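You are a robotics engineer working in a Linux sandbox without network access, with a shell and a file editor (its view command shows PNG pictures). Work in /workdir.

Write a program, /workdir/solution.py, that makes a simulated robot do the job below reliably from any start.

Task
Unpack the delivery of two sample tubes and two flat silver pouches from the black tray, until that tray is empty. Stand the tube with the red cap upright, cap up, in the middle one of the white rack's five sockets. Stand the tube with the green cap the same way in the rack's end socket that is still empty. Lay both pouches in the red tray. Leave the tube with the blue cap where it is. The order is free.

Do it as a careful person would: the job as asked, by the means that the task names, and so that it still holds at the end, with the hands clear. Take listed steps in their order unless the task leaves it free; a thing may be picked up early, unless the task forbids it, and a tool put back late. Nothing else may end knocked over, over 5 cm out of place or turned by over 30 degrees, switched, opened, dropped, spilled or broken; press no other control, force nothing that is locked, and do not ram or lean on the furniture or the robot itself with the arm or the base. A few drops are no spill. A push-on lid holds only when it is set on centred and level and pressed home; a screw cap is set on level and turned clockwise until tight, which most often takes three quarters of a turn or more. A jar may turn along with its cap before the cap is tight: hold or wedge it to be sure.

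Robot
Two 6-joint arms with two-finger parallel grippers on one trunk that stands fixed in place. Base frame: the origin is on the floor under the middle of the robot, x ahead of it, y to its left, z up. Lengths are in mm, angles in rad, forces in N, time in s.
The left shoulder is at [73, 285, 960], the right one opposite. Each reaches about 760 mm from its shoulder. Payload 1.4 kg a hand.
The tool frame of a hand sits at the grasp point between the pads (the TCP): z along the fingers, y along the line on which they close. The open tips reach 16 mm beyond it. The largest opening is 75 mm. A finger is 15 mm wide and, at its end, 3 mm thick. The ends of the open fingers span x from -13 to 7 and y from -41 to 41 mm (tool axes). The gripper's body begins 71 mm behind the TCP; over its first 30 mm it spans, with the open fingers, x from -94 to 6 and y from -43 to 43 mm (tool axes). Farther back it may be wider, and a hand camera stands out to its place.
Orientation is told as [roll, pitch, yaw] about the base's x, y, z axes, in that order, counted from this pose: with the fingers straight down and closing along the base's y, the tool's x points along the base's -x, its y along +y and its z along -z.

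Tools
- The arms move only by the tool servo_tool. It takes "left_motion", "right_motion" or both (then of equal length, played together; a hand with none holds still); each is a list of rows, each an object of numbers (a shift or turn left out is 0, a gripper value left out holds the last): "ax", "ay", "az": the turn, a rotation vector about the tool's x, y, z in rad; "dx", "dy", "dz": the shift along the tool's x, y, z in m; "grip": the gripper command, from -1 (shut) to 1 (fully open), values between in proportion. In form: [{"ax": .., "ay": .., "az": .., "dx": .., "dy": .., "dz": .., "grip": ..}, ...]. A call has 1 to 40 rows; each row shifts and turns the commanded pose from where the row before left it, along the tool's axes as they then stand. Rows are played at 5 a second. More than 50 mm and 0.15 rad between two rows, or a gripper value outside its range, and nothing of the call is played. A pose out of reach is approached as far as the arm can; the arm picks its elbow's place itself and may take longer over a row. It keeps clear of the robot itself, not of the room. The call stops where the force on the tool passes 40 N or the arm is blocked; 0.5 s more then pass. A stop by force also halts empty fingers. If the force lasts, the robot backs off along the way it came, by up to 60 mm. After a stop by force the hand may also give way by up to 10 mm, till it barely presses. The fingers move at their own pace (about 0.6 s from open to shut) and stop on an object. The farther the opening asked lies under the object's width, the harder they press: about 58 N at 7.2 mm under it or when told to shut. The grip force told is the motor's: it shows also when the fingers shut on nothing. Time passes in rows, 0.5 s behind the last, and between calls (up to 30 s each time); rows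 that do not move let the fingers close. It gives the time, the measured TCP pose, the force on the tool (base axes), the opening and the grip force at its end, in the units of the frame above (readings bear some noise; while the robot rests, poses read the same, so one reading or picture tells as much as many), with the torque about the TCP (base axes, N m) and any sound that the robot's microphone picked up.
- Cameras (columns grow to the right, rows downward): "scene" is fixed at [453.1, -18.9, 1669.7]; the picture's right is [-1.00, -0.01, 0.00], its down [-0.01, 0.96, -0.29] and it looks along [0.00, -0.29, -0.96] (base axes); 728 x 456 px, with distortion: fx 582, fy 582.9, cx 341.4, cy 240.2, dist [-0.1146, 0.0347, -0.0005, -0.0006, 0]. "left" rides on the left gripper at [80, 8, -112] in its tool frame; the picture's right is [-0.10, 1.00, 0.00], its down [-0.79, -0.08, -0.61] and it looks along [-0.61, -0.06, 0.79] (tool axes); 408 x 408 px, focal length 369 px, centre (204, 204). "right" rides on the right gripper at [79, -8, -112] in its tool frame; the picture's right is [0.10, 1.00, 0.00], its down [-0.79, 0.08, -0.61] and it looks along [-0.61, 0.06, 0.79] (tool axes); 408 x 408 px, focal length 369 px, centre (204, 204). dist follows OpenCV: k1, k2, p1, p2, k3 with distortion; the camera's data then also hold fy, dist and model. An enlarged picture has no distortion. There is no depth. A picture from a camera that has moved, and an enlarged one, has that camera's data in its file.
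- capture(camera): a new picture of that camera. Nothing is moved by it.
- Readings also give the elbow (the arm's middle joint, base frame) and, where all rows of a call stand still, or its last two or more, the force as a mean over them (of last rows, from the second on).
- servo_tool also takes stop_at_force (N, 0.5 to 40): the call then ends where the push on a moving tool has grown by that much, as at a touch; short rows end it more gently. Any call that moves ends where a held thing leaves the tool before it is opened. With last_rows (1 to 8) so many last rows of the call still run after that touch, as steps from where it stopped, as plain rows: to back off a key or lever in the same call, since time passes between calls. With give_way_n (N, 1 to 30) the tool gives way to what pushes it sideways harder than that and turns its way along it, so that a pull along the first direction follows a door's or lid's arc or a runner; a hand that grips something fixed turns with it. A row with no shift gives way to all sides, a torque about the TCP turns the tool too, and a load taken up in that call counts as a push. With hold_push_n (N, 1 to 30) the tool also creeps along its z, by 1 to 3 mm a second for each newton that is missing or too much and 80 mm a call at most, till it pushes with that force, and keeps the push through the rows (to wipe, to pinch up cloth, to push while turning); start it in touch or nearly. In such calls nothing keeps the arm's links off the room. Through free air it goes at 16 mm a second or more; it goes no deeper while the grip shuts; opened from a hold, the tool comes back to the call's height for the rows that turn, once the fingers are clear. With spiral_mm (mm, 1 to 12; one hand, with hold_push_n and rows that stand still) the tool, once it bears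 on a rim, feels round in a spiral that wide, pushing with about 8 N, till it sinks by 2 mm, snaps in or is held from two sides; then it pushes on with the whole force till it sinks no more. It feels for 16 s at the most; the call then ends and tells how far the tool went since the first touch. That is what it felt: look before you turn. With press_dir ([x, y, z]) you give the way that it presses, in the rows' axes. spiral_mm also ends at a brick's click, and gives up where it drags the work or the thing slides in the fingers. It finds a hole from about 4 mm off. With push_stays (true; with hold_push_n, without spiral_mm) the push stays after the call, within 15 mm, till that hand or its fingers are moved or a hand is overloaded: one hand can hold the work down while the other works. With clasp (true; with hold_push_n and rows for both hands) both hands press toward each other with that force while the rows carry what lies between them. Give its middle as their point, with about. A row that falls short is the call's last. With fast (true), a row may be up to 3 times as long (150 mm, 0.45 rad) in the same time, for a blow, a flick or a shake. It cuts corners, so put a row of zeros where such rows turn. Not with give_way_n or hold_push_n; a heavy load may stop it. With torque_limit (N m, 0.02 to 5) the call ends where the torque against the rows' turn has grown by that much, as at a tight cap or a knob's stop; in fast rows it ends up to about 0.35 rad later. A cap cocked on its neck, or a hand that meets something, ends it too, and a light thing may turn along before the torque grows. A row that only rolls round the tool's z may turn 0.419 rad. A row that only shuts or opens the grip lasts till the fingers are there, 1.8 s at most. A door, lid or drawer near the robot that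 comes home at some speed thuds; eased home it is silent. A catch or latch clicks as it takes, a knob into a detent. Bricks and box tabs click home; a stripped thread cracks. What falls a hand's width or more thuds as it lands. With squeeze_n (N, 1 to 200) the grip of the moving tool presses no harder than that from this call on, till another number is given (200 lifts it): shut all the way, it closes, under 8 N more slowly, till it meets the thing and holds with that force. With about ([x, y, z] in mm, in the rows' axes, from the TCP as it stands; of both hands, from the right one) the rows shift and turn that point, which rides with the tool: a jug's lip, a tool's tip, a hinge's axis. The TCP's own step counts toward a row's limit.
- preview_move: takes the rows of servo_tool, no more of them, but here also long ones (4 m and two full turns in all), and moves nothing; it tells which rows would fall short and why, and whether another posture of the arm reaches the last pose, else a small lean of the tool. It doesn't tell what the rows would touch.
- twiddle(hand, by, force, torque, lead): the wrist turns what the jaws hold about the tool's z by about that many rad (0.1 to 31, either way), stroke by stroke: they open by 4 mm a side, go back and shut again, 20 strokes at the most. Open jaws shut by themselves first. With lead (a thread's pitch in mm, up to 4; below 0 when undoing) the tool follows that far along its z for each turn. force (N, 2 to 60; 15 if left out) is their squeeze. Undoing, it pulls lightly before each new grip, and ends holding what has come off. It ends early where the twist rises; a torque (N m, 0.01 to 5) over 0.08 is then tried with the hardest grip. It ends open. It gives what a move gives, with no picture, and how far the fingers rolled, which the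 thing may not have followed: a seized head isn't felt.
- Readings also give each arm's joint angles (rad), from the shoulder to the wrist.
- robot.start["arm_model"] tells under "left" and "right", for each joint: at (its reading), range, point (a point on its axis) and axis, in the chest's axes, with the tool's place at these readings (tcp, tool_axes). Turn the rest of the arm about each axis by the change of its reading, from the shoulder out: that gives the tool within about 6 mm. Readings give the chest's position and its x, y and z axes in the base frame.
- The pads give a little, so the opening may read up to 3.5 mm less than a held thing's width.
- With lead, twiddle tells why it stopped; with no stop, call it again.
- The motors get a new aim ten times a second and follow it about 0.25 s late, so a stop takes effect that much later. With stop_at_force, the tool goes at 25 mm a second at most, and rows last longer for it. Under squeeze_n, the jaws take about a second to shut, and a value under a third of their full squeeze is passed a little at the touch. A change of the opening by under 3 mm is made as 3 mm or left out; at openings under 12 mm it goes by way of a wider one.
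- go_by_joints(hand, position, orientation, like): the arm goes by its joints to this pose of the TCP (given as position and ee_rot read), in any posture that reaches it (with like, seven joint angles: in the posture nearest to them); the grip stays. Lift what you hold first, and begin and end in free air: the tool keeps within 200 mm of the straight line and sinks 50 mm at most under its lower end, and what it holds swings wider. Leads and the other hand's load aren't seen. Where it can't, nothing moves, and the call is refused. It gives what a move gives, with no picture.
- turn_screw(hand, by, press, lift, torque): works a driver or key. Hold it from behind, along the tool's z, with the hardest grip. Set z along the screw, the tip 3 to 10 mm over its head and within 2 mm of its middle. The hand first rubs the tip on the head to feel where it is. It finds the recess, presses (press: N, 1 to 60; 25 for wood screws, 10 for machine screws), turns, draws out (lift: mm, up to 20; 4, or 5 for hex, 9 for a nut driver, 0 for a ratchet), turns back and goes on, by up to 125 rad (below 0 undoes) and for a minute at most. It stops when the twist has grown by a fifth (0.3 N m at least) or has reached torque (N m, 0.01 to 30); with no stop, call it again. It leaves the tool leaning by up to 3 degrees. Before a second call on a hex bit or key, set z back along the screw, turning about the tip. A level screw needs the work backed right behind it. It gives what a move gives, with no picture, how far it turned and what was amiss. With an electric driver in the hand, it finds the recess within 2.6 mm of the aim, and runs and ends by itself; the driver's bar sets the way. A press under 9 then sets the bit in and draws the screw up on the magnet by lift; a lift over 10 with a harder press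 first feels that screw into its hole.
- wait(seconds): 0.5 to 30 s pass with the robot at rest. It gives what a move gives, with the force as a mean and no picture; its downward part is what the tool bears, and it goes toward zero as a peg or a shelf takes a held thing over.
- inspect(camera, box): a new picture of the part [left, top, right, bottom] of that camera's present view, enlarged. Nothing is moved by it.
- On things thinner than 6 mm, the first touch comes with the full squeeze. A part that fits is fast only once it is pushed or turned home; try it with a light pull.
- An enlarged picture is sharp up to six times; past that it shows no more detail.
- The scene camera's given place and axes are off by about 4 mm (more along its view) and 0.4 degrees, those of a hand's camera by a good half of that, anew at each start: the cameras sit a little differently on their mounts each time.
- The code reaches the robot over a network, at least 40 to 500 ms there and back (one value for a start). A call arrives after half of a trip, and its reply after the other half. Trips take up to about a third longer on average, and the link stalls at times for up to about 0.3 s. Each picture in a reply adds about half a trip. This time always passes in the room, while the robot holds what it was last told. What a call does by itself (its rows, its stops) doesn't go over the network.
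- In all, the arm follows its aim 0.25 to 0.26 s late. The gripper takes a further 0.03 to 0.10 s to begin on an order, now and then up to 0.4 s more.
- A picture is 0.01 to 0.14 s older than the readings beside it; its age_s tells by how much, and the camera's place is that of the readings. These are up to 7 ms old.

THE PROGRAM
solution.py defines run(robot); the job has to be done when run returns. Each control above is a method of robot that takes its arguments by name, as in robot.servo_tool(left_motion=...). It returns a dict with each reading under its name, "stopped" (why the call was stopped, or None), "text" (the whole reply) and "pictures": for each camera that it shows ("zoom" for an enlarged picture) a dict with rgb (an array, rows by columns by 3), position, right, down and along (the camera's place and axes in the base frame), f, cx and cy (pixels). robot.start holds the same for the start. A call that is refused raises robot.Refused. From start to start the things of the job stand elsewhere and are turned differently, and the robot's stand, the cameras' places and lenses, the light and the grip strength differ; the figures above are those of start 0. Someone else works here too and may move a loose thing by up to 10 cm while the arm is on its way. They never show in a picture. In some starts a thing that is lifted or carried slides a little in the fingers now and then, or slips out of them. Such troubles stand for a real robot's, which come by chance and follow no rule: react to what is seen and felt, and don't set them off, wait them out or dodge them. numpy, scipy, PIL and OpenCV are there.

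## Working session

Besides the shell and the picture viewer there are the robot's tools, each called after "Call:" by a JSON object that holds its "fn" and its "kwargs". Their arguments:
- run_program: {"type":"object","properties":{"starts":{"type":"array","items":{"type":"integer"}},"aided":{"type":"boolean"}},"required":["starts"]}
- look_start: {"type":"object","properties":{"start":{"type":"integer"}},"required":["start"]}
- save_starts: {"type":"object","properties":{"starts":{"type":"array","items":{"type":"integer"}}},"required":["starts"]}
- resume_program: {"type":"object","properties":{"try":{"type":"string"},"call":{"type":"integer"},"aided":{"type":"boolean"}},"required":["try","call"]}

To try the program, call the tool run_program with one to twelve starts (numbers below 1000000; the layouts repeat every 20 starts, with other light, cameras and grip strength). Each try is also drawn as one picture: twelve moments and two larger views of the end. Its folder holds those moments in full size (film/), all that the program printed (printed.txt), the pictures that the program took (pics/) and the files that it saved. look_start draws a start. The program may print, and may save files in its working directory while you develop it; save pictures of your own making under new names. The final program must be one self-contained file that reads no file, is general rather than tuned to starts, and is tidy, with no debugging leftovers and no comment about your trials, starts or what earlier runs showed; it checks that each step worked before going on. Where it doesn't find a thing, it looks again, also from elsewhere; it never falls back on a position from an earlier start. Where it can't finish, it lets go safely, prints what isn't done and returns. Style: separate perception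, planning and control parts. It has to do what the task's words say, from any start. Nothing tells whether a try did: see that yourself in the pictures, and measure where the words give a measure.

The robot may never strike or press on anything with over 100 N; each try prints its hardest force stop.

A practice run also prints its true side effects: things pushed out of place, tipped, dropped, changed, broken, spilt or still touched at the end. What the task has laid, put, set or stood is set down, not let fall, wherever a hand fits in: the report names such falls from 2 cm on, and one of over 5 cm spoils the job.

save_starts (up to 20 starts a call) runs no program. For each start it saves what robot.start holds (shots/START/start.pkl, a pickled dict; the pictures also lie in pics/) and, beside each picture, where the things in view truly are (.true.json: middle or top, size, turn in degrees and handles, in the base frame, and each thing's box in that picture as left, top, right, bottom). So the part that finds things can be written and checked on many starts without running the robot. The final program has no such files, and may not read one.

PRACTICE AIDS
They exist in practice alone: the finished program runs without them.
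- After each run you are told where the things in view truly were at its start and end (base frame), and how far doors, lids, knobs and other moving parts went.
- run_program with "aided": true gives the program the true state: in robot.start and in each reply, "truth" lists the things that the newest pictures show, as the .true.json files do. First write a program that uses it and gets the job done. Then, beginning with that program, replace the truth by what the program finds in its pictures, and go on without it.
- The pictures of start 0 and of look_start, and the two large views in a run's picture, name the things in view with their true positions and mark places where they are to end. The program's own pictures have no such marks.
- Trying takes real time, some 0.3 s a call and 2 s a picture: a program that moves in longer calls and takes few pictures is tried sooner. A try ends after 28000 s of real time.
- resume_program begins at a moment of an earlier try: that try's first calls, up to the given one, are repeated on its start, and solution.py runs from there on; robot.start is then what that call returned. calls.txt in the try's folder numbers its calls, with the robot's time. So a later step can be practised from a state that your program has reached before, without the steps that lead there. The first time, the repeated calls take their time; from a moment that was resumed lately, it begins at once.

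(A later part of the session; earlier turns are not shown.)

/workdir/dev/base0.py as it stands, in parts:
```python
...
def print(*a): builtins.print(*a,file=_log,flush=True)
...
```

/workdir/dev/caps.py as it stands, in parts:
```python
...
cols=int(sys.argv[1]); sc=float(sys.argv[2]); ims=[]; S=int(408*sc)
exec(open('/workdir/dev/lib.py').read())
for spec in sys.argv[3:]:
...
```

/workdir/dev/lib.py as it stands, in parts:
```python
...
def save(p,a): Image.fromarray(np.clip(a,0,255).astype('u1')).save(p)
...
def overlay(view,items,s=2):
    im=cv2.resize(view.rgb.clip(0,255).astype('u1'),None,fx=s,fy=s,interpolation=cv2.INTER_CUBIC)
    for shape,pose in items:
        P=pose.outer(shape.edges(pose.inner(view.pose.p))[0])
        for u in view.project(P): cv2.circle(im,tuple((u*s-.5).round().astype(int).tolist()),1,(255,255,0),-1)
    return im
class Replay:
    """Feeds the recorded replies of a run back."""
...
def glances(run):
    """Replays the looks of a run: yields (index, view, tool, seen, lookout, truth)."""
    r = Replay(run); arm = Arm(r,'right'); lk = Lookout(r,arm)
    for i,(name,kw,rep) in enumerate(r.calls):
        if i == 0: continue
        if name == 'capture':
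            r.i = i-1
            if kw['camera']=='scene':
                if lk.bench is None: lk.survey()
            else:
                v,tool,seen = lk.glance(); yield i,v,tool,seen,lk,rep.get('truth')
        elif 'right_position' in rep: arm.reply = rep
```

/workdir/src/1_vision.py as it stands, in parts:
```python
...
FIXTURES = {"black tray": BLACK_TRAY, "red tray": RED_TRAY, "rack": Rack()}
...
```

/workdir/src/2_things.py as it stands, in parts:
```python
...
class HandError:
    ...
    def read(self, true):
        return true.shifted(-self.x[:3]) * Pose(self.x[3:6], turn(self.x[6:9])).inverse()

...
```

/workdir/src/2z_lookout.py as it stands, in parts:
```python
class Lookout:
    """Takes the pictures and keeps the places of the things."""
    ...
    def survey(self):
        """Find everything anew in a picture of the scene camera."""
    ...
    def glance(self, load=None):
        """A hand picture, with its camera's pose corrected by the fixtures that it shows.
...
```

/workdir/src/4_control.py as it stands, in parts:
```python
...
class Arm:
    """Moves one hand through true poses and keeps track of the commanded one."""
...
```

```bash
cd /workdir; cat > dev/tl.sh <<'E'
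#!/bin/bash
# tube log
for r in "$@"; do echo == $r; python3 - $r <<'Q'
import sys,re
L=open(f'/workdir/runs/{sys.argv[1]}/log.txt').read().split('\n'); out=''; hand=False; last=''
for l in L:
    b=l.split('] ',1)[-1].strip(); n=re.search(r'#(\d+)',l); n=n[1] if n else ''
    r0=lambda s: re.sub(r'(\d)\.\d*',r'\1',s)
    if b.startswith('examined'): out+=f'\n#{n} EX '+r0(re.sub(r' yaw\S+','',b[14:]))
    elif b.startswith('mv'):
        m=re.search(r'off \[(.*?)\].*F \[(.*?)\] w (\S+) g (\S+)(.*)',b); last=f'w{float(m[3]):.0f}'
        if m[5].strip(): out+=' !'+m[5].strip()[:30]
    elif b.startswith('fallen grasp'): out+=' G '+r0(b.split(' hand')[0][13:]+' '+re.sub(r'.*held=.* z','',b))
    elif b.startswith('glance'): hand=True
    elif b.startswith('survey'): hand=False
    elif b.startswith('cap') and hand and 'EX' in out.split('\n')[-1] and 'TROUBLE' not in out.split('\n')[-1]:
        if last!='w75': out+=f' #{n}c'+b.split('share=')[1]
    elif b.startswith(('at fallen','resting','rests')): out+=f' |#{n} '+r0(re.sub(r' yaw\S+','',b))
    elif b.startswith('slid'): out+=' s'+b.split('shares=')[1].split(' ')[0]+last
    elif b.startswith('plan'): out+=f'\n#{n} plan'
    elif b.startswith('DROP'): out+=' '+b
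    elif b.startswith('in ['): out+=' |IN'
    elif b.startswith(('TROUBLE','Traceback')): out+=f' |#{n} T:'+b[-22:]+' '+last
print(re.sub(' +',' ',out))
Q
done
E
chmod +x dev/tl.sh; dev/tl.sh 022_start{0,1,4,5,9} | cut -c1-330
```

```text
== 022_start0

#5 plan s[1.0]w21 DROP green 0.83 |#16 T: cap isn't in the hand w0
#23 EX <[ 457 -467 761] z[-22 51 11]> G gap=-0 opening=46 [ 43 -0 -36]> #25c0.14 |#25 T: where it was expected w50
#33 EX <[ 459 -464 760] z[-22 51 11]> G gap=4 opening=46 [ 49 -0 -28]> #35c0.31 |#35 T: where it was expected w51
#43 EX <[ 461 -461 761] z[-26 49 11]> G gap=-4 opening=30 [ 36 -0 -43]> #45c0.28 |#45 T: where it was expected w50
#49 plan s[1.0]w21 DROP red 0.41 |#60 T: cap isn't in the hand w0
#67 EX <[ 530 -465 761] z[-49 28 0 ]> G gap=4 opening=46 [ 49 -0 -28]> #69c0.85 |#72 at fallen [ 3 -1 2] s[0.49]w21 s[0.75]w21 |#76 resting hand_for_upright spot=[ 473 -456 749] heading=-122 s[0.82]w21 |#80 rests <[ 473 -456 750] z[ 0 -0 57]> [ 473 -456 749]
#88 EX <[ 474 -448 749] z[ 0 0 57]>
#88 plan s[1.0]w22 s[1.0]w22 s[1.0]w21 |IN
#112 EX <[ 428 -475 769] z[-6 56 6 ]> G gap=4 opening=46 [ 43 -0 -36]> #114c0.09 |#114 T: where it was expected w51
#122 EX <[ 441 -469 758] z[-14 52 17]> G gap=4 opening=46 [56 -0 10 ]> #124c0.32 |#124 T: where it was expected w51
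#132 EX <[ 441 -470 758] z[-14 52 17]> G gap=4 opening=46 [ 56 -0 -10 ]> #134c0.42 |#137 at fallen [ 0 0 -2] |#139 T: cap isn't in the hand w2
#147 EX <[ 464 -466 760] z[-17 53 11]> G gap=4 opening=46 [ 43 0 -36]> #149c0.32 |#149 T: where it was expected w50
== 022_start1

#5 plan s[1.0]w20 DROP green 0.69 |#16 T: cap isn't in the hand w0
#23 EX <[ 551 -359 750] z[ 5 -57 0 ]> G gap=4 opening=46 [57 -0 -0 ]> #25c1.00 |#28 at fallen [-2 -0 1] |#32 resting hand_for_level spot=[ 493 -364 738] heading=-98 |#37 rests <[ 487 -407 751] z[ 8 56 -0 ]> [ 493 -364 738]
#45 EX <[ 486 -404 750] z[ 5 57 0 ]> G gap=4 opening=46 [ 49 0 -28]> |#47 T: where it was expected w51
#55 EX <[ 479 -403 750] z[10 56 0 ]> G gap=4 opening=46 [ 49 0 -28]> |#57 T: where it was expected w51
#65 EX <[ 486 -404 750] z[ 5 57 0 ]> G gap=4 opening=46 [ 49 0 -28]> |#67 T: where it was expected w52
#71 plan s[0.93]w21 DROP red 1.19 |#82 T: cap isn't in the hand w0
#89 EX <[ 503 -313 750] z[-57 0 0 ]> G gap=-1 opening=36 [ 49 0 -28]> #91c0.33 |#91 T: where it was expected w52
#99 EX <[ 503 -313 750] z[-57 0 0 ]> G gap=-2 opening=36 [ 49 0 -28]> #101c0.31 |#101 T: where it was expected w51
#109 EX <[ 503 -313 750] z[-57 0 0 ]> G gap=-2 opening=36 [ 49 0 -28]> #111c0.32 |#111 T: where it was expected w51
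#119 EX <[ 501 -412 750] z[ 5 57 0 ]> G gap=4 opening=46 [ 49 0 -28]> |#121 T: where it was expected w52 #125c0.54 #125c0.69 #125c1.00
#129 EX <[ 501 -411 750] z[ 5 57 0 ]> G gap=4 opening=46 [ 49 0 -28]> |#131 T: where it was expected w51
#139 EX <[ 501 -412 750] z[ 5 57 0 ]> G gap=4 opening=46 [ 49 0 -28]> |#141 T: where it was expected w51
#149 EX <[ 494 -411 750] z[10 56 0 ]> G gap=4 opening=46 [ 49 0 -28]> |#151 T: where it was expected w51
#159 EX <[ 498 -314 750] z[-57 0 0 ]> G gap=-1 opening=36 [ 49 0 -28]> #161c0.34 |#161 T: where it was expected w51
#169 EX <[ 503 -313 750] z[-57 0 0 ]> G gap=-2 opening=36 [ 49 0 -28]> #171c0.38 |#174 at fallen [ 2 -0 1] s[0.42]w21 s[0.51]w21 |#178 resting hand_for_upright spot=[ 489 -388 738] heading=-113 s[0.47]w21 |#182 rests <[ 487 -387 733] z[ 0 -0 57]> [ 489 -388 738]
#190 EX <[ 486 -384 738] z[ 0 0 57]>
#190 plan |#194 T: where it was expected w52
#202 EX <[ 486 -385 738] z[ 0 0 57]>
#202 plan |#206 T: where it was expected w51
#214 EX <[ 486 -385 738] z[ 0 0 57]>
#214 plan s[1.0]w21 s[1.0]w21 s[1.0]w21 |IN s[1.0]w21 s[1.0]w21 |IN s[1.0]w21 s[1.0]w21 |IN
== 022_start4

#5 plan s[1.0]w21 DROP green 1.18 |#16 T: cap isn't in the hand w0
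#23 EX <[ 611 -352 753] z[56 10 -6 ]> G gap=-0 opening=32 [-43 0 36]> #25c0.30 |#25 T: where it was expected w50
#33 EX <[ 690 -413 745] z[ 0 57 0 ]> G gap=4 opening=32 [-56 0 10 ]> #35c0.20 |#35 T: where it was expected w50
#43 EX <[ 685 -414 745] z[ 5 57 0 ]> G gap=4 opening=32 [ 56 0 -10 ]> #45c0.31 |#45 T: where it was expected w50
#49 plan s[1.0]w21 DROP red 0.69 |#60 T: cap isn't in the hand w0
#67 EX <[ 503 -404 749] z[-53 -19 0 ]> G gap=3 opening=46 [ 49 0 -28]> #69c0.83 |#72 at fallen [ 2 -2 0 ] s[0.46]w21 s[0.83]w21 |#76 resting hand_for_upright spot=[ 491 -405 737] heading=-115 s[0.5]w21 |#80 rests <[ 493 -404 739 ] z[-0 -1 57]> [ 491 -405 737]
#88 EX <[ 497 -403 737] z[ 0 0 57]>
#88 plan s[1.0]w21 s[1.0]w21 s[1.0]w21 |IN
#112 EX <[ 690 -417 745] z[ 0 57 0 ]> G gap=4 opening=32 [ 56 -0 -10 ]> #114c0.35 |#117 at fallen [12 -0 17] |#119 T: cap isn't in the hand w0
#127 EX <[ 598 -354 761] z[ 55 10 -11]> |#127 T:ube with the green cap w75
#135 EX <[ 600 -353 761] z[ 55 10 -11]> |#135 T:ube with the green cap w75
#143 EX <[ 598 -354 761] z[ 55 10 -11]> |#143 T:ube with the green cap w75
== 022_start5

#5 plan s[1.0]w21 DROP green 1.03 |#16 T: cap isn't in the hand w0
#23 EX <[ 569 -341 756] z[57 5 0 ]> G gap=0 opening=46 [-49 0 28]> #25c0.31 |#25 T: where it was expected w50
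#33 EX <[ 570 -341 764] z[56 5 -6 ]> G gap=-0 opening=46 [-43 0 36]> #35c0.29 |#35 T: where it was expected w50
#43 EX <[ 569 -342 756] z[57 5 0 ]> G gap=1 opening=46 [-49 0 28]> #45c0.31 |#45 T: where it was expected w52
#49 plan s[1.0]w21 DROP red 1.03 |#60 T: cap isn't in the hand w0
#67 EX <[ 456 -322 752] z[ -0 -28 49]> G gap=4 opening=46 [-28 -0 -49]> #69c1.00 |#72 at fallen [ 0 -0 -3] s[0.87]w21 s[0.69]w21 |#76 resting hand_for_upright spot=[ 470 -448 748] heading=-19 s[1.0]w21 |#80 rests <[ 474 -449 748] z[-1 0 57]> [ 470 -448 748]
#88 EX <[ 480 -452 748] z[ 0 0 57]>
#88 plan s[1.0]w21 s[1.0]w21 s[1.0]w21 |IN
#112 EX <[ 568 -341 756] z[57 5 0 ]> G gap=0 opening=46 [-49 0 28]> #114c0.33 |#114 T: where it was expected w50 #118c1.00 #118c0.72 #118c1.00
#122 EX <[ 571 -320 764] z[ 56 -10 -6 ]> G gap=-2 opening=30 [-49 -0 28]> #124c0.21 |#124 T: where it was expected w50 #128c1.00 #128c0.69 #128c1.00
#132 EX <[ 569 -320 756] z[ 56 -10 0 ]> G gap=-2 opening=30 [-53 -0 19]> #134c0.28 |#134 T: where it was expected w50 #138c1.00 #138c0.70 #138c1.00
#142 EX <[ 569 -341 756] z[57 5 0 ]> G gap=1 opening=46 [-49 0 28]> #144c0.32 |#144 T: where it was expected w50 #148c1.00 #148c0.69 #148c1.00
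== 022_start9

#5 plan s[1.0]w20 DROP green 1.10 |#16 T: cap isn't in the hand w0
#23 EX None |#23 T: where it seemed to be w75
#27 plan s[1.0]w21 DROP red 0.43 |#38 T: cap isn't in the hand w0
#45 EX <[ 526 -334 752] z[-57 5 0 ]> G gap=-0 opening=30 [ 56 0 -10 ]> |#47 T: where it was expected w50 #51c0.42 #51c1.00
#55 EX <[ 524 -334 752] z[-57 5 0 ]> G gap=-0 opening=30 [ 56 0 -10 ]> |#57 T: where it was expected w50
#65 EX <[ 523 -335 752] z[-57 5 0 ]> G gap=0 opening=30 [ 56 0 -10 ]> |#67 T: where it was expected w50
#75 EX <[ 524 -335 752] z[-57 5 0 ]> G gap=0 opening=30 [ 56 0 -10 ]> |#77 T: where it was expected w52
#85 EX <[ 523 -337 752] z[-57 5 0 ]> G gap=0 opening=36 [57 0 -0 ]> |#87 T: where it was expected w50
#95 EX <[ 524 -335 752] z[-57 5 0 ]> G gap=0 opening=30 [ 56 0 -10 ]> |#97 T: where it was expected w50
#105 EX <[ 523 -336 752] z[-57 5 0 ]> G gap=-0 opening=36 [ 56 0 -10 ]> |#107 T: where it was expected w50
```

```bash
cd /workdir; python3 dev/caps.py 5 0.8 022_start0:20-25,114,137-139 022_start1:47,91 022_start4:20-25 022_start5:25 022_start9:20-23,42-47
```

```text
(no output)
```

View /tmp/m.png

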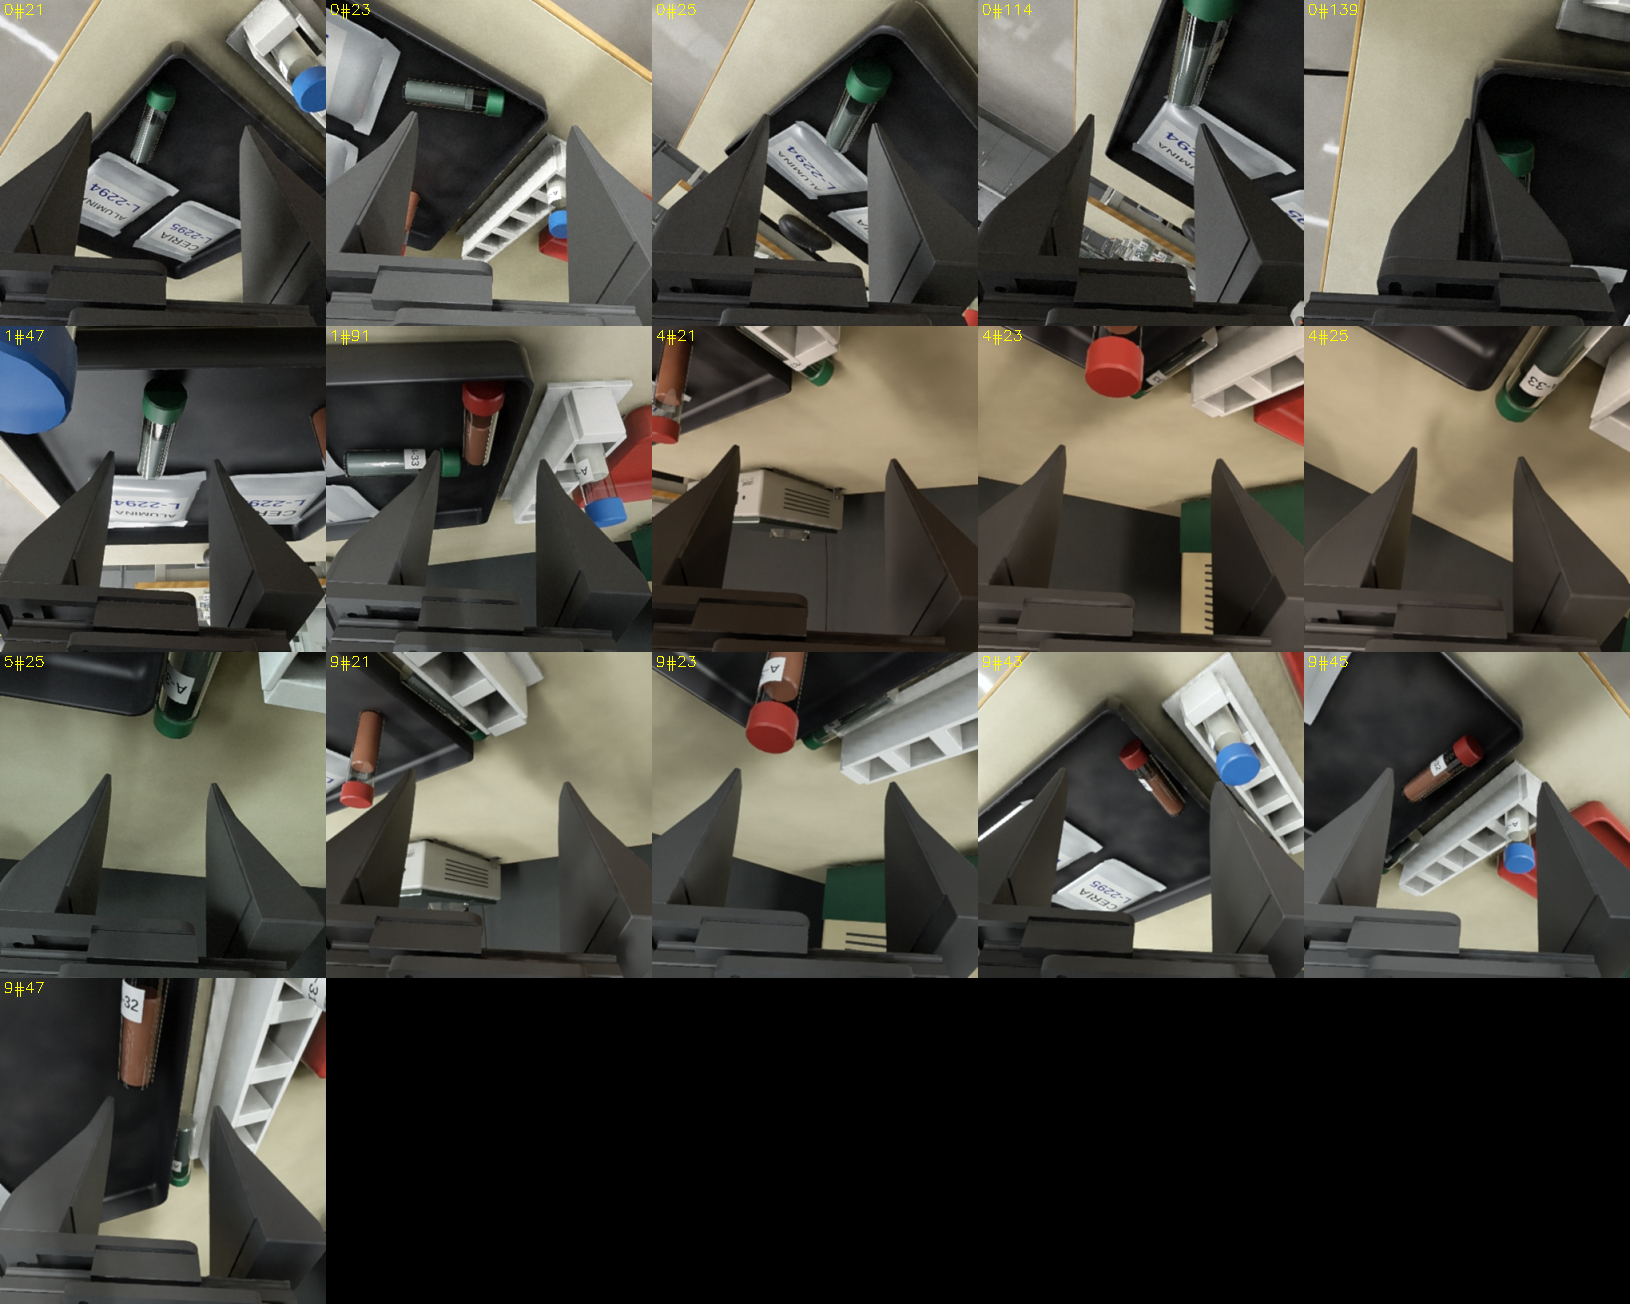

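```bash
cd /workdir; grep -v " mv " runs/022_start0/log.txt | sed -n '1,400p' | grep -A0 -E "#(19|21|23|25|112|114|132|134|139)\]" | cut -c1-260; grep -v " mv " runs/022_start1/log.txt | grep -E "#(43|45|47|87|89|91|194)\]" | cut -c1-260
cat > /tmp/t10.py <<'E'
exec(open('/workdir/dev/lib.py').read())
def note(*a,**k): pass
# replays the looks of a run; overlays the fixtures as the program saw them
ims=[]
for spec in sys.argv[1:]:
    run,idx=spec.split(':'); idx=[int(i) for i in idx.split(',')]
    r=Replay(run); arm=Arm(r,'right'); lk=Lookout(r,arm)
    for i,(name,kw,rep) in enumerate(r.calls[:max(idx)+1]):
        if i==0: continue
        if name=='capture':
            r.i=i-1
            if kw['camera']=='scene': lk.survey()
            else:
                v,tool,seen=lk.glance()
                if i in idx:
                    v.rgb=255*(v.rgb.clip(0,255)/255)**.7
                    ims.append(cv2.resize(overlay(v,[(FIXTURES[n],p) for n,p in lk.fixtures.items()]),(500,500),interpolation=cv2.INTER_AREA)); cv2.putText(ims[-1],f'{run[9:]}#{i}',(3,14),0,.5,(255,255,0))
        elif 'right_position' in rep: arm.reply=rep
while len(ims)%3: ims.append(ims[0]*0)
save('/tmp/m.png',np.vstack([np.hstack(ims[i:i+3]) for i in range(0,len(ims),3)]))
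E
python3 /tmp/t10.py 022_start0:21,23,25 022_start1:47,91,194
```

```text
[36s #19]    cap red tube=[ 606.6 -415.1  749.6] share=1.00
[36s #19]    cap green tube=[ 431.8 -369.1  749.6] share=0.51
[36s #19]    cap blue tube=[ 466.2 -304.9  750.6] share=1.00
[36s #19] survey bench=745.64 fixtures={black tray:<[ 548.2 -506.3  745.6] yaw-0.0 z[ 0.   0.  57.3]>, red tray:<[ 514.1 -155.5  745.6] yaw-85.5 z[ 0.   0.  57.3]>, rack:<[ 546.3 -304.9  745.6] yaw0.3 z[ 0.   0.  57.3]>}
[36s #19]        tubes={red:[ 606.6 -415.1  749.6], blue:[ 466.2 -304.9  750.6]} pouches=((<[ 482.5 -555.1  757.6] yaw-90.0 z[ 0.   0.  57.3]>, 1.03), (<[ 610.  -555.1  757.6] yaw-84.0 z[ 0.   0.  57.3]>, 1.03)) foil=(0.00) out=0.00
[41s #21] glance good=True x=[ 7.2 -6.5  6.2 -5.1 -2.3  0.1] r=[-0.1 -2.7 -1.5] seen={black tray:(1.00, 77), red tray:(0.00, 0), rack:(0.90, 62)}
[45s #23] glance good=False x=[ 7.2 -6.5  6.2 -5.1 -2.3  0.1] r=[-0.1 -2.7 -1.5] seen={black tray:(0.36, 69), red tray:(0.65, 17), rack:(0.40, 213)}
[45s #23] examined tube=<[ 457.9 -467.9  761.3] yaw18.1 z[-22.   51.5  11.9]>
[45s #23] fallen grasp gap=-0.27 opening=46 hand=<[ 425.7 -395.8  775.8] yaw133.5 z[ -9.1 -34.5 -44.8]> held=<[-63.1   0.   49.6] yaw130.6 z[ 43.9  -0.  -36.8]>
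[52s #25] glance good=True x=[ 8.  -6.8  5.1 -5.2 -2.1 -0.2] r=[-1.1 -2.5  0.1] seen={black tray:(1.00, 64), red tray:(0.00, 0), rack:(0.00, 0)}
[52s #25]    cap green tube=[ 459.  -463.1  761.4] share=0.14
[52s #25] TROUBLE the tube with the green cap isn't where it was expected
--
[216s #112] glance good=True x=[ 3.6  0.8  4.9 -8.  -4.8  0. ] r=[ 1.3 -1.1 -2.3] seen={black tray:(0.68, 40), red tray:(0.50, 14), rack:(0.44, 97)}
[216s #112] examined tube=<[ 428.7 -475.   769.5] yaw5.7 z[-6.3 56.6  6. ]>
[216s #112] fallen grasp gap=4 opening=46 hand=<[ 426.7 -443.1  775.5] yaw117.7 z[-18.2 -34.9 -41.7]> held=<[-22.9  -0.   23.1] yaw115.3 z[ 43.9  -0.  -36.8]>
[223s #114] glance good=True x=[ 8.3 -0.6  4.7 -7.8 -4.5 -0. ] r=[-1.5 -2.  -0.4] seen={black tray:(0.97, 59), red tray:(0.00, 0), rack:(0.00, 0)}
[223s #114]    cap green tube=[ 430.7 -479.6  769.6] share=0.09
[223s #114] TROUBLE the tube with the green cap isn't where it was expected
--
[259s #132] glance good=False x=[ 7.5 -3.3  6.  -7.7 -4.4 -0.4] r=[-0.1 -2.7 -1.5] seen={black tray:(0.51, 50), red tray:(0.00, 13), rack:(0.34, 102)}
[259s #132] examined tube=<[ 441.8 -470.1  758.7] yaw10.9 z[-14.9  52.4  17.7]>
[259s #132] fallen grasp gap=4 opening=46 hand=<[ 420.8 -396.1  788.3] yaw105.9 z[ -2.2   7.7 -56.7]> held=<[-80.3   0.   18.6] yaw92.8 z[ 56.4  -0.  -10. ]>
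[266s #134] glance good=True x=[ 9.1 -3.5  5.6 -7.6 -4.3 -0.4] r=[-0.2 -2.6 -1.9] seen={black tray:(0.97, 37), red tray:(0.00, 0), rack:(0.59, 27)}
[266s #134]    cap green tube=[ 440.2 -469.   758.5] share=0.42
--
[274s #139]       TRUE suspension tube (536.00, -283.00, 787.00) size (22.00, 22.00, 85.00) yaw -84.00 tilt 0 (745.00, 830.00)
[274s #139]       TRUE suspension tube (449.00, -428.00, 755.00) size (22.00, 22.00, 85.00) yaw -158.00 tilt 90 (741.00, 770.00)
[274s #139]       TRUE sample pouch (515.00, -533.00, 749.00) size None yaw None tilt None None
[274s #139]       TRUE sample pouch (640.00, -507.00, 750.00) size None yaw None tilt None None
[274s #139]       TRUE suspension tube (457.00, -296.00, 787.00) size (22.00, 22.00, 85.00) yaw 8.00 tilt 0 (745.00, 830.00)
[274s #139]       TRUE tube rack (536.00, -284.00, 760.00) size (214.00, 60.00, 40.00) yaw 9.00 tilt 0 (740.00, 780.00)
[274s #139]       TRUE accessory tray (570.00, -469.00, 754.00) size (280.00, 300.00, 28.00) yaw 12.00 tilt 0 (740.00, 768.00)
[274s #139] glance good=False x=[ 9.1 -3.5  5.6 -7.6 -4.3 -0.4] r=[-0.2 -2.6 -1.9] seen={black tray:(0.12, 23), red tray:(0.00, 0), rack:(0.03, 8)}
[274s #139] TROUBLE the tube with the green cap isn't in the hand
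[94s #43] glance good=True x=[-0.   8.2  0.1  5.   1.  -1.2] r=[-1.5 -1.5  2.3] seen={black tray:(0.99, 62), red tray:(0.00, 1), rack:(0.99, 223)}
[99s #45] glance good=True x=[ 2.1  9.3 -1.6  4.7  0.4 -1.3] r=[ 1.6 -1.8  1.7] seen={black tray:(1.00, 18), red tray:(0.84, 51), rack:(0.81, 250)}
[99s #45] examined tube=<[ 486.2 -404.   750.5] yaw-5.0 z[ 5.  57.1  0. ]>
[99s #45] fallen grasp gap=4 opening=46 hand=<[ 493.5 -320.2  754.1] yaw85.0 z[ -2.5 -28.5 -49.6]> held=<[-71.    0.   45.2] yaw87.5 z[ 49.6   0.  -28.6]>
[106s #47] glance good=True x=[ 3.1  9.5 -0.3  5.   0.4 -1.3] r=[-1.7  1.1  3. ] seen={black tray:(1.00, 52), red tray:(0.00, 0), rack:(0.00, 0)}
[106s #47] TROUBLE the tube with the green cap isn't where it was expected
[198s #87] glance good=True x=[ 3.1  9.1 -0.6  5.3  0.1 -1.4] r=[-1.4 -1.4  2.2] seen={black tray:(0.93, 64), red tray:(1.00, 5), rack:(0.98, 109)}
[203s #89] glance good=True x=[ 2.2  9.6 -1.6  5.3  0.2 -1.5] r=[ 1.6 -1.7  1.6] seen={black tray:(1.00, 21), red tray:(0.72, 39), rack:(0.80, 206)}
[203s #89] examined tube=<[ 503.3 -313.9  750.5] yaw0.0 z[-57.3   0.    0. ]>
[203s #89] fallen grasp gap=-1.98 opening=36 hand=<[ 416.9 -318.2  757.4] yaw174.3 z[ 28.6   8.6 -48.9]> held=<[-71.    3.   49.8] yaw160.6 z[ 49.6   0.  -28.6]>
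[207s #91] glance good=True x=[ 2.   9.8  1.   5.3  0.2 -1.2] r=[ 0.4 -2.2  1.1] seen={black tray:(0.99, 71), red tray:(1.00, 7), rack:(0.59, 116)}
[207s #91]    cap red tube=[ 512.5 -312.3  750.4] share=0.33
[207s #91] TROUBLE the tube with the red cap isn't where it was expected
[439s #194] glance good=True x=[-3.  -0.8  3.6  5.2  0.1 -2.5] r=[-0.5 -1.5  1.4] seen={black tray:(1.00, 17), red tray:(0.00, 0), rack:(0.85, 13)}
[439s #194]    cap red tube=[ 485.9 -391.7  740.2] share=0.52
[439s #194] TROUBLE the tube with the red cap isn't where it was expected
```

View /tmp/m.png

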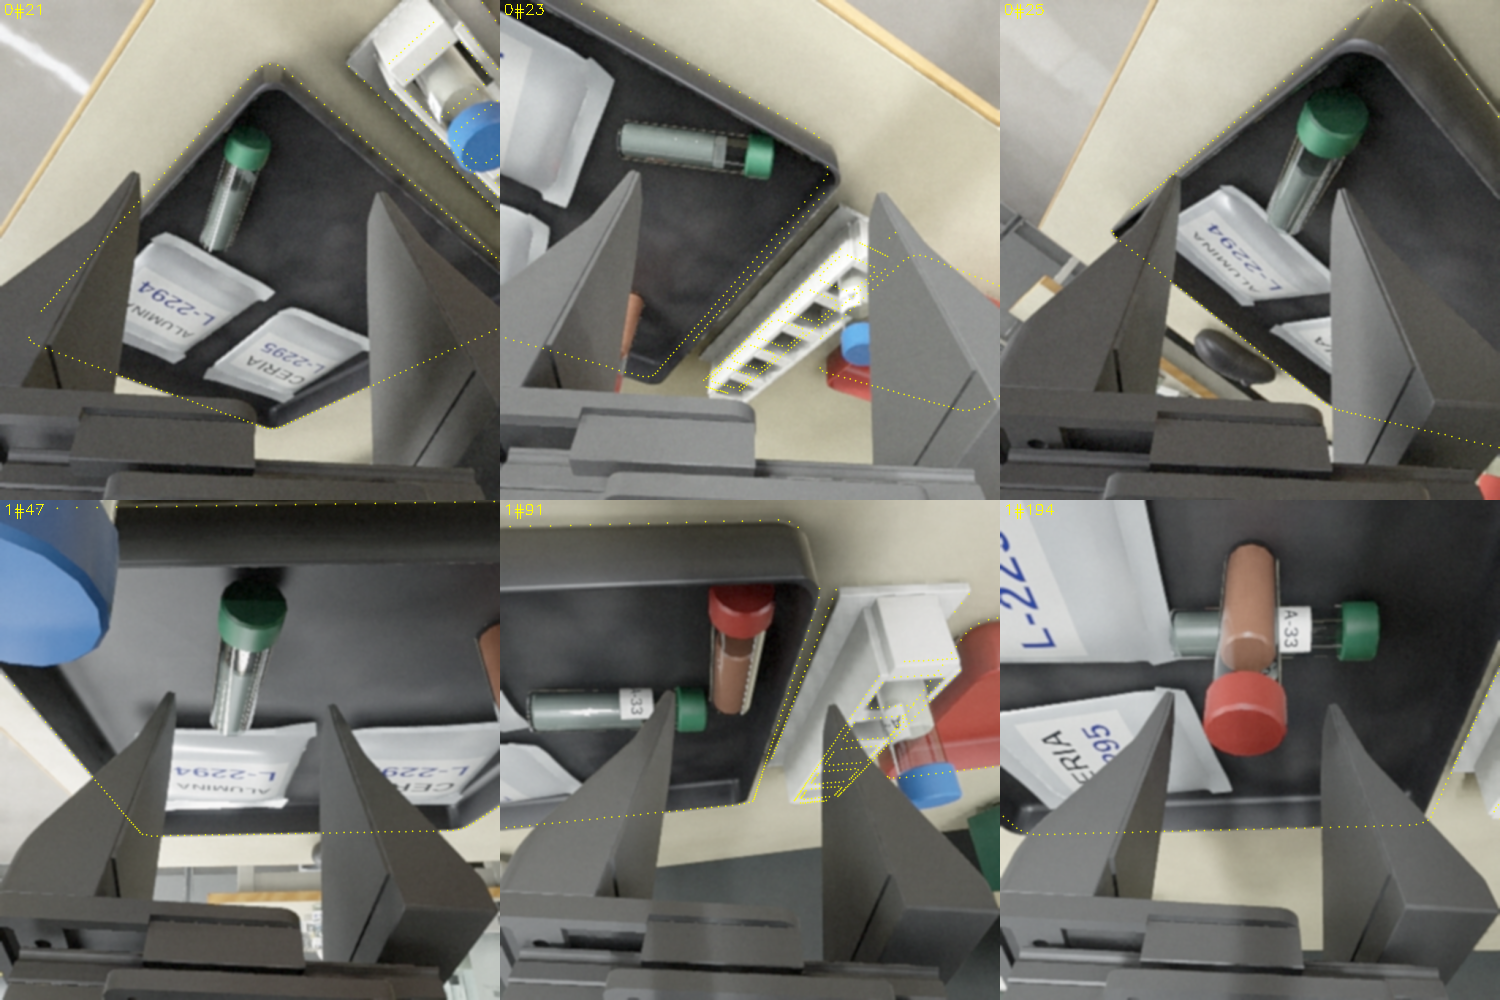

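```bash
cd /workdir; dev/tl.sh 022_start{6,7} | cut -c1-420; for s in 0 6 7; do echo == $s; grep -E "TRUE (tube rack|accessory)" runs/022_start$s/log.txt | cut -c1-110; done; sed -n '/#132\] fallen/,/#139\] glance/p' runs/022_start0/log.txt | grep " mv " | cut -c1-200
```

```text
== 022_start6

#4 plan s[1.0]w21 DROP green 0.72 |#15 T: cap isn't in the hand w0
#22 EX <[ 489 -438 751] z[ -0 -57 0 ]> G gap=4 opening=46 [-57 -0 -0 ]> #24c0.88 |#27 at fallen [-2 1 2] |#31 resting hand_for_level spot=[ 460 -470 740] heading=-113 |#35 rests <[ 478 -432 750] z[-22 -52 0]> [ 460 -470 740]
#43 EX <[ 481 -432 749] z[-26 -49 11]> G gap=4 opening=46 [-49 -0 -28]> #45c0.62 |#48 at fallen [ 2 -2 -2] s[0.48]w21 s[0.9]w21 |#52 resting hand_for_upright spot=[ 462 -467 740] heading=-22 s[0.48]w21 |#56 rests <[ 469 -469 741] z[-1 0 57]> [ 462 -467 740]
#64 EX <[ 468 -452 752 ] z[ 46 -32 0 ]> G gap=4 opening=46 [-57 0 -0 ]> #66c0.63 |#69 at fallen [-1 -0 7] |#73 resting hand_for_level spot=[ 462 -467 740] heading=-112 |#77 rests <[ 481 -428 750] z[-22 -52 -0]> [ 462 -467 740] #81c0.80 #81c0.77 #81c1.00
#85 EX <[ 480 -428 743] z[-24 -48 17]> G gap=4 opening=46 [ 49 0 -28]> #87c0.35 |#87 T: where it was expected w52 #91c0.75 #91c0.73 #91c1.00
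#95 EX <[ 480 -429 743] z[-24 -48 17]> G gap=4 opening=46 [ 49 0 -28]> #97c0.37 |#100 at fallen [ 0 -0 -1] s[0.5]w21 |#104 resting hand_for_level spot=[ 461 -470 740] heading=-112 |#108 rests <[ 444 -509 763 ] z[22 52 0]> [ 461 -470 740]
#116 EX <[ 441 -522 751] z[19 53 0 ]> G gap=4 opening=46 [-49 -0 -28]> #118c0.56 |#121 at fallen [ 4 -0 25] |#123 T: cap isn't in the hand w0
#131 EX <[ 436 -521 751] z[24 51 0 ]> G gap=4 opening=46 [-49 0 -28]> #133c0.75 |#136 at fallen [ 4 -0 23] |#138 T: cap isn't in the hand w0
#142 plan |#144 T: where it was expected w75
#151 EX <[ 547 -430 751] z[ 40 -40 0 ]> G gap=4 opening=46 [-53 -0 19]> #153c0.76 |#156 at fallen [ 1 0 -0] |#160 resting hand_for_level spot=[ 536 -470 740] heading=-109 |#164 rests <[ 553 -431 757] z[-19 -54 -0]> [ 536 -470 740]
#172 EX <[ 547 -433 752 ] z[-19 -53 0 ]> G gap=4 opening=46 [-49 0 -28]> #174c0.52 |#177 at fallen [ 1 -1 11] s[0.37]w21 |#179 T: cap isn't in the hand w21
#187 EX <[ 544 -431 752 ] z[-14 -55 0 ]> G gap=4 opening=46 [ 49 0 -28]> #189c0.57 |#192 at fallen [1 0 6] s[0.78]w21 s[1.0]w21 |#196 resting hand_for_upright spot=[ 461 -492 740] heading=-127 s[0.83]w21 |#201 rests <[ 462 -491 739] z[ 0 -1 57]> [ 461 -492 740] #205c1.00 #205c0.71 #205c1.00
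#209 EX <[ 464 -488 740] z[ 0 0 57]>
#209 plan |#211 T: where it was expected w74
#218 EX <[ 466 -490 740] z[ 0 0 57]>
#218 plan |#220 T: where it was expected w74
#227 EX <[ 358 -477 768] z[ 26 49 -11]> G gap=1 opening=46 [56 0 10 ]> #229c0.53 |#232 at fallen [ 6 -3 1] |#236 resting hand_for_level spot=[ 563 -468 740] heading=-120 |#240 rests <[ 546 -506 764 ] z[29 49 0]> [ 563 -468 740]
#248 EX <[ 538 -495 751] z[28 49 0 ]> G gap=4 opening=46 [49 -0 28]> #250c0.64 |#253 at fallen [ 1 -1 2] |#257 T:ube with the green cap w21 |#258 T:ube with the green cap w21 |#259 T:ube with the green cap w21
#273 EX <[ 532 -491 751] z[28 49 0 ]> G gap=4 opening=46 [-56 -0 10 ]> #275c0.87 |#278 at fallen [-2 0 0] |#282 T:ube with the green cap w21 |#283 T:ube with the green cap w21 |#285 T:ube with the green cap w21
#299 EX <[ 526 -486 751] z[28 49 0 ]> G gap=4 opening=46 [57 -0 -0 ]> #301c0.79 |#304 at fallen [16 -7 2] |#306 T: cap isn't in the hand w0
#314 EX <[ 395 -468 752] z[ 55 -14 0 ]> G gap=4 opening=46 [-57 -0 -0 ]> #316c0.60 |#319 at fallen [ 3 -1 5 ] |#323 resting hand_for_level spot=[ 475 -457 740] heading=-110 |#327 rests <[ 491 -418 751] z[-20 -53 -0 ]> [ 475 -457 740]
#335 EX <[ 486 -414 752 ] z[-19 -53 0 ]> G gap=4 opening=46 [ 49 -0 -28]> #337c0.90 |#340 at fallen [ 0 -0 3] s[1.0]w21 s[1.0]w21 |#344 resting hand_for_upright spot=[ 472 -459 740] heading=-123 s[0.62]w21 |#349 rests <[ 471 -459 739] z[ 0 -0 57]> [ 472 -459 740]
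#357 EX <[ 465 -446 750] z[ 0 0 57]>
#357 plan |#361 T: where it was expected w52
#369 EX <[ 466 -448 749] z[ 0 0 57]>
#369 plan |#373 T: where it was expected w49
#381 EX <[ 468 -450 740] z[ 0 0 57]>
#381 plan s[1.0]w21 DROP red 0.49 |#392 T: cap isn't in the hand w0
#399 EX <[ 475 -420 752] z[-19 -53 0 ]> G gap=4 opening=46 [-49 0 -28]> #401c0.75 |#404 at fallen [ 2 -2 3] s[0.88]w21 s[1.0]w21 |#408 resting hand_for_upright spot=[ 474 -459 740] heading=-21 s[1.0]w21 |#412 rests <[ 475 -459 735] z[-0 0 57]> [ 474 -459 740]
== 022_start7

#5 plan s[1.0]w21 DROP green 0.82 |#16 T: cap isn't in the hand w0
#23 EX <[ 576 -303 773] z[ 2 56 11]> G gap=4 opening=46 [ 56 -0 -10 ]> #25c0.65 |#28 at fallen [ 1 -0 1] |#32 resting hand_for_level spot=[ 472 -372 739 ] heading=-100 |#36 rests <[ 465 -415 752] z[10 56 -0 ]> [ 472 -372 739 ]
#44 EX <[ 467 -406 750] z[10 56 0 ]> G gap=4 opening=46 [ 49 0 -28]> |#46 T: where it was expected w50
#54 EX <[ 467 -409 750] z[10 56 0 ]> G gap=4 opening=46 [-49 0 -28]> #56c0.73 |#59 at fallen [ 4 0 23] |#61 T: cap isn't in the hand w0
#69 EX <[ 467 -410 750] z[10 56 0 ]> G gap=4 opening=46 [ 49 0 -28]> #71c0.74 |#74 at fallen [0, -0, -0] s[0.48]w21 s[0.76]w21 |#78 resting hand_for_upright spot=[ 494 -372 739 ] heading=80 s[0.88]w21 |#82 rests <[ 497 -376 745] z[-0 1 57]> [ 494 -372 739 ]
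#90 EX <[ 507 -360 749 ] z[-26 -49 11]> G gap=4 opening=46 [-49 -0 -28]> #92c0.48 |#95 at fallen [ 1 -1 1] s[0.74]w21 s[0.48]w21 |#99 resting hand_for_upright spot=[ 498 -348 739 ] heading=-6 s[1.0]w21 |#103 rests <[ 498 -348 734] z[ 0 0 57]> [ 498 -348 739 ]
#111 EX <[ 450 -341 750] z[57 -5 0 ]> G gap=3 opening=46 [-57 -0 -0 ]> #113c0.59 |#116 at fallen [ 3 -0 7] |#120 resting hand_for_level spot=[ 476 -374 739 ] heading=-100 |#124 rests <[ 484 -332 750] z[ -9 -56 0]> [ 476 -374 739 ]
#132 EX <[ 487 -326 750] z[-10 -56 0 ]> G gap=4 opening=46 [-49 0 -28]> #134c0.58 |#137 at fallen [ 1 -0 8] s[0.87]w21 s[0.74]w21 |#141 resting hand_for_upright spot=[ 499 -373 739 ] heading=-9 s[1.0]w21 |#145 rests <[ 505 -374 740] z[-1 0 57]> [ 499 -373 739 ]
#153 EX <[ 478 -362 739 ] z[ 0 0 57]>
#153 plan s[1.0]w21 s[1.0]w21 s[1.0]w21 |IN
#173 plan s[1.0]w21 DROP red 1.13 |#184 T: cap isn't in the hand w0
#191 EX <[ 484 -301 775] z[ -5 -54 -17]> G gap=4 opening=46 [-53 0 19]> #193c0.83 |#196 at fallen [ 1 -1 -3] |#200 resting hand_for_level spot=[ 478 -372 739 ] heading=-99 |#204 rests <[ 484 -331 756] z[ -9 -56 0]> [ 478 -372 739 ]
#212 EX <[ 488 -321 750] z[-10 -56 0 ]> G gap=4 opening=46 [ 49 -0 -28]> #214c0.75 |#217 at fallen [-0 0 2] s[0.88]w21 s[1.0]w21 |#221 resting hand_for_upright spot=[ 502 -347 739 ] heading=-108 s[0.52]w21 |#226 rests <[ 507 -346 747] z[-0 -1 57]> [ 502 -347 739 ]
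#234 EX <[ 504 -339 739 ] z[ 0 0 57]>
#234 plan s[1.0]w22 s[1.0]w22 s[1.0]w22 |IN
== 0
[12s #5]       TRUE tube rack (540.00, -300.00, 760.00) size (214.00, 60.00, 40.00) yaw 0.00 tilt 0 (740.00, 7
[274s #139]       TRUE tube rack (536.00, -284.00, 760.00) size (214.00, 60.00, 40.00) yaw 9.00 tilt 0 (740.00
[274s #139]       TRUE accessory tray (570.00, -469.00, 754.00) size (280.00, 300.00, 28.00) yaw 12.00 tilt 0 
== 6
[53s #29]       TRUE accessory tray (496.00, -550.00, 754.00) size (280.00, 300.00, 28.00) yaw -1.00 tilt 0 (7
[67s #39]       TRUE accessory tray (491.00, -547.00, 754.00) size (280.00, 300.00, 28.00) yaw 0.00 tilt 0 (74
[233s #123]       TRUE tube rack (509.00, -356.00, 760.00) size (214.00, 60.00, 40.00) yaw 0.00 tilt 0 (740.00
[243s #127]       TRUE tube rack (504.00, -354.00, 760.00) size (214.00, 60.00, 40.00) yaw 0.00 tilt 0 (740.00
[265s #138]       TRUE tube rack (521.00, -362.00, 760.00) size (214.00, 60.00, 40.00) yaw 0.00 tilt 0 (740.00
[275s #142]       TRUE tube rack (516.00, -360.00, 760.00) size (214.00, 60.00, 40.00) yaw 0.00 tilt 0 (740.00
[460s #236]       TRUE accessory tray (486.00, -544.00, 754.00) size (280.00, 300.00, 28.00) yaw 0.00 tilt 0 (
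[475s #244]       TRUE accessory tray (484.00, -541.00, 754.00) size (280.00, 300.00, 28.00) yaw 1.00 tilt 0 (
[588s #306]       TRUE accessory tray (491.00, -543.00, 754.00) size (280.00, 300.00, 28.00) yaw -1.00 tilt 0 
[596s #310]       TRUE accessory tray (481.00, -537.00, 754.00) size (280.00, 300.00, 28.00) yaw 1.00 tilt 0 (
[596s #310]       TRUE tube rack (515.00, -357.00, 760.00) size (214.00, 60.00, 40.00) yaw 1.00 tilt 0 (740.00
[616s #321]       TRUE accessory tray (480.00, -540.00, 754.00) size (280.00, 300.00, 28.00) yaw 1.00 tilt 0 (
== 7
[69s #30]       TRUE tube rack (498.00, -250.00, 760.00) size (214.00, 60.00, 40.00) yaw 0.00 tilt 0 (740.00, 
[141s #61]       TRUE tube rack (514.00, -253.00, 760.00) size (214.00, 60.00, 40.00) yaw 0.00 tilt 0 (740.00,
[158s #67]       TRUE tube rack (505.00, -253.00, 760.00) size (214.00, 60.00, 40.00) yaw 0.00 tilt 0 (740.00,
[212s #88]       TRUE tube rack (501.00, -252.00, 760.00) size (214.00, 60.00, 40.00) yaw 0.00 tilt 0 (740.00,
[234s #97]       TRUE accessory tray (493.00, -451.00, 754.00) size (280.00, 300.00, 28.00) yaw 0.00 tilt 0 (7
[327s #139]       TRUE accessory tray (496.00, -450.00, 754.00) size (280.00, 300.00, 28.00) yaw -1.00 tilt 0 
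[266s #133]    mv r 19 aim [ 420.8 -396.1  833.3] off [ 0.8 -0.4  1.4] tilt 7.51 F [-2.9  2.1 -0.2] w 51.60 g 0.10 
[267s #135]    mv r 4 aim [ 418.3 -394.7  814.8] off [ 2.3 -0.9  3.7] tilt 7.74 F [ 0.1 -0.7  1.9] w 47.60 g 0.00 
[269s #136]    mv r 5 aim [ 416.8 -394.1  794.4] off [ 2.1 -0.9  3.9] tilt 7.85 F [-1.   0.7  2. ] w 47.60 g 0.00 
[271s #137]    mv r 5 aim [ 417.1 -394.2  781.2] off [ 2.5 -0.2  4.2] tilt 8.37 F [ 1.9 -1.2  0. ] w 47.60 g 0.10 
[274s #138]    mv r 4 aim [ 417.1 -394.2  781.2] off [ 1.5 -0.2  3. ] tilt 8.99 F [-0.6, 0.7, 0.2] w 2.40 g 57.00 
```

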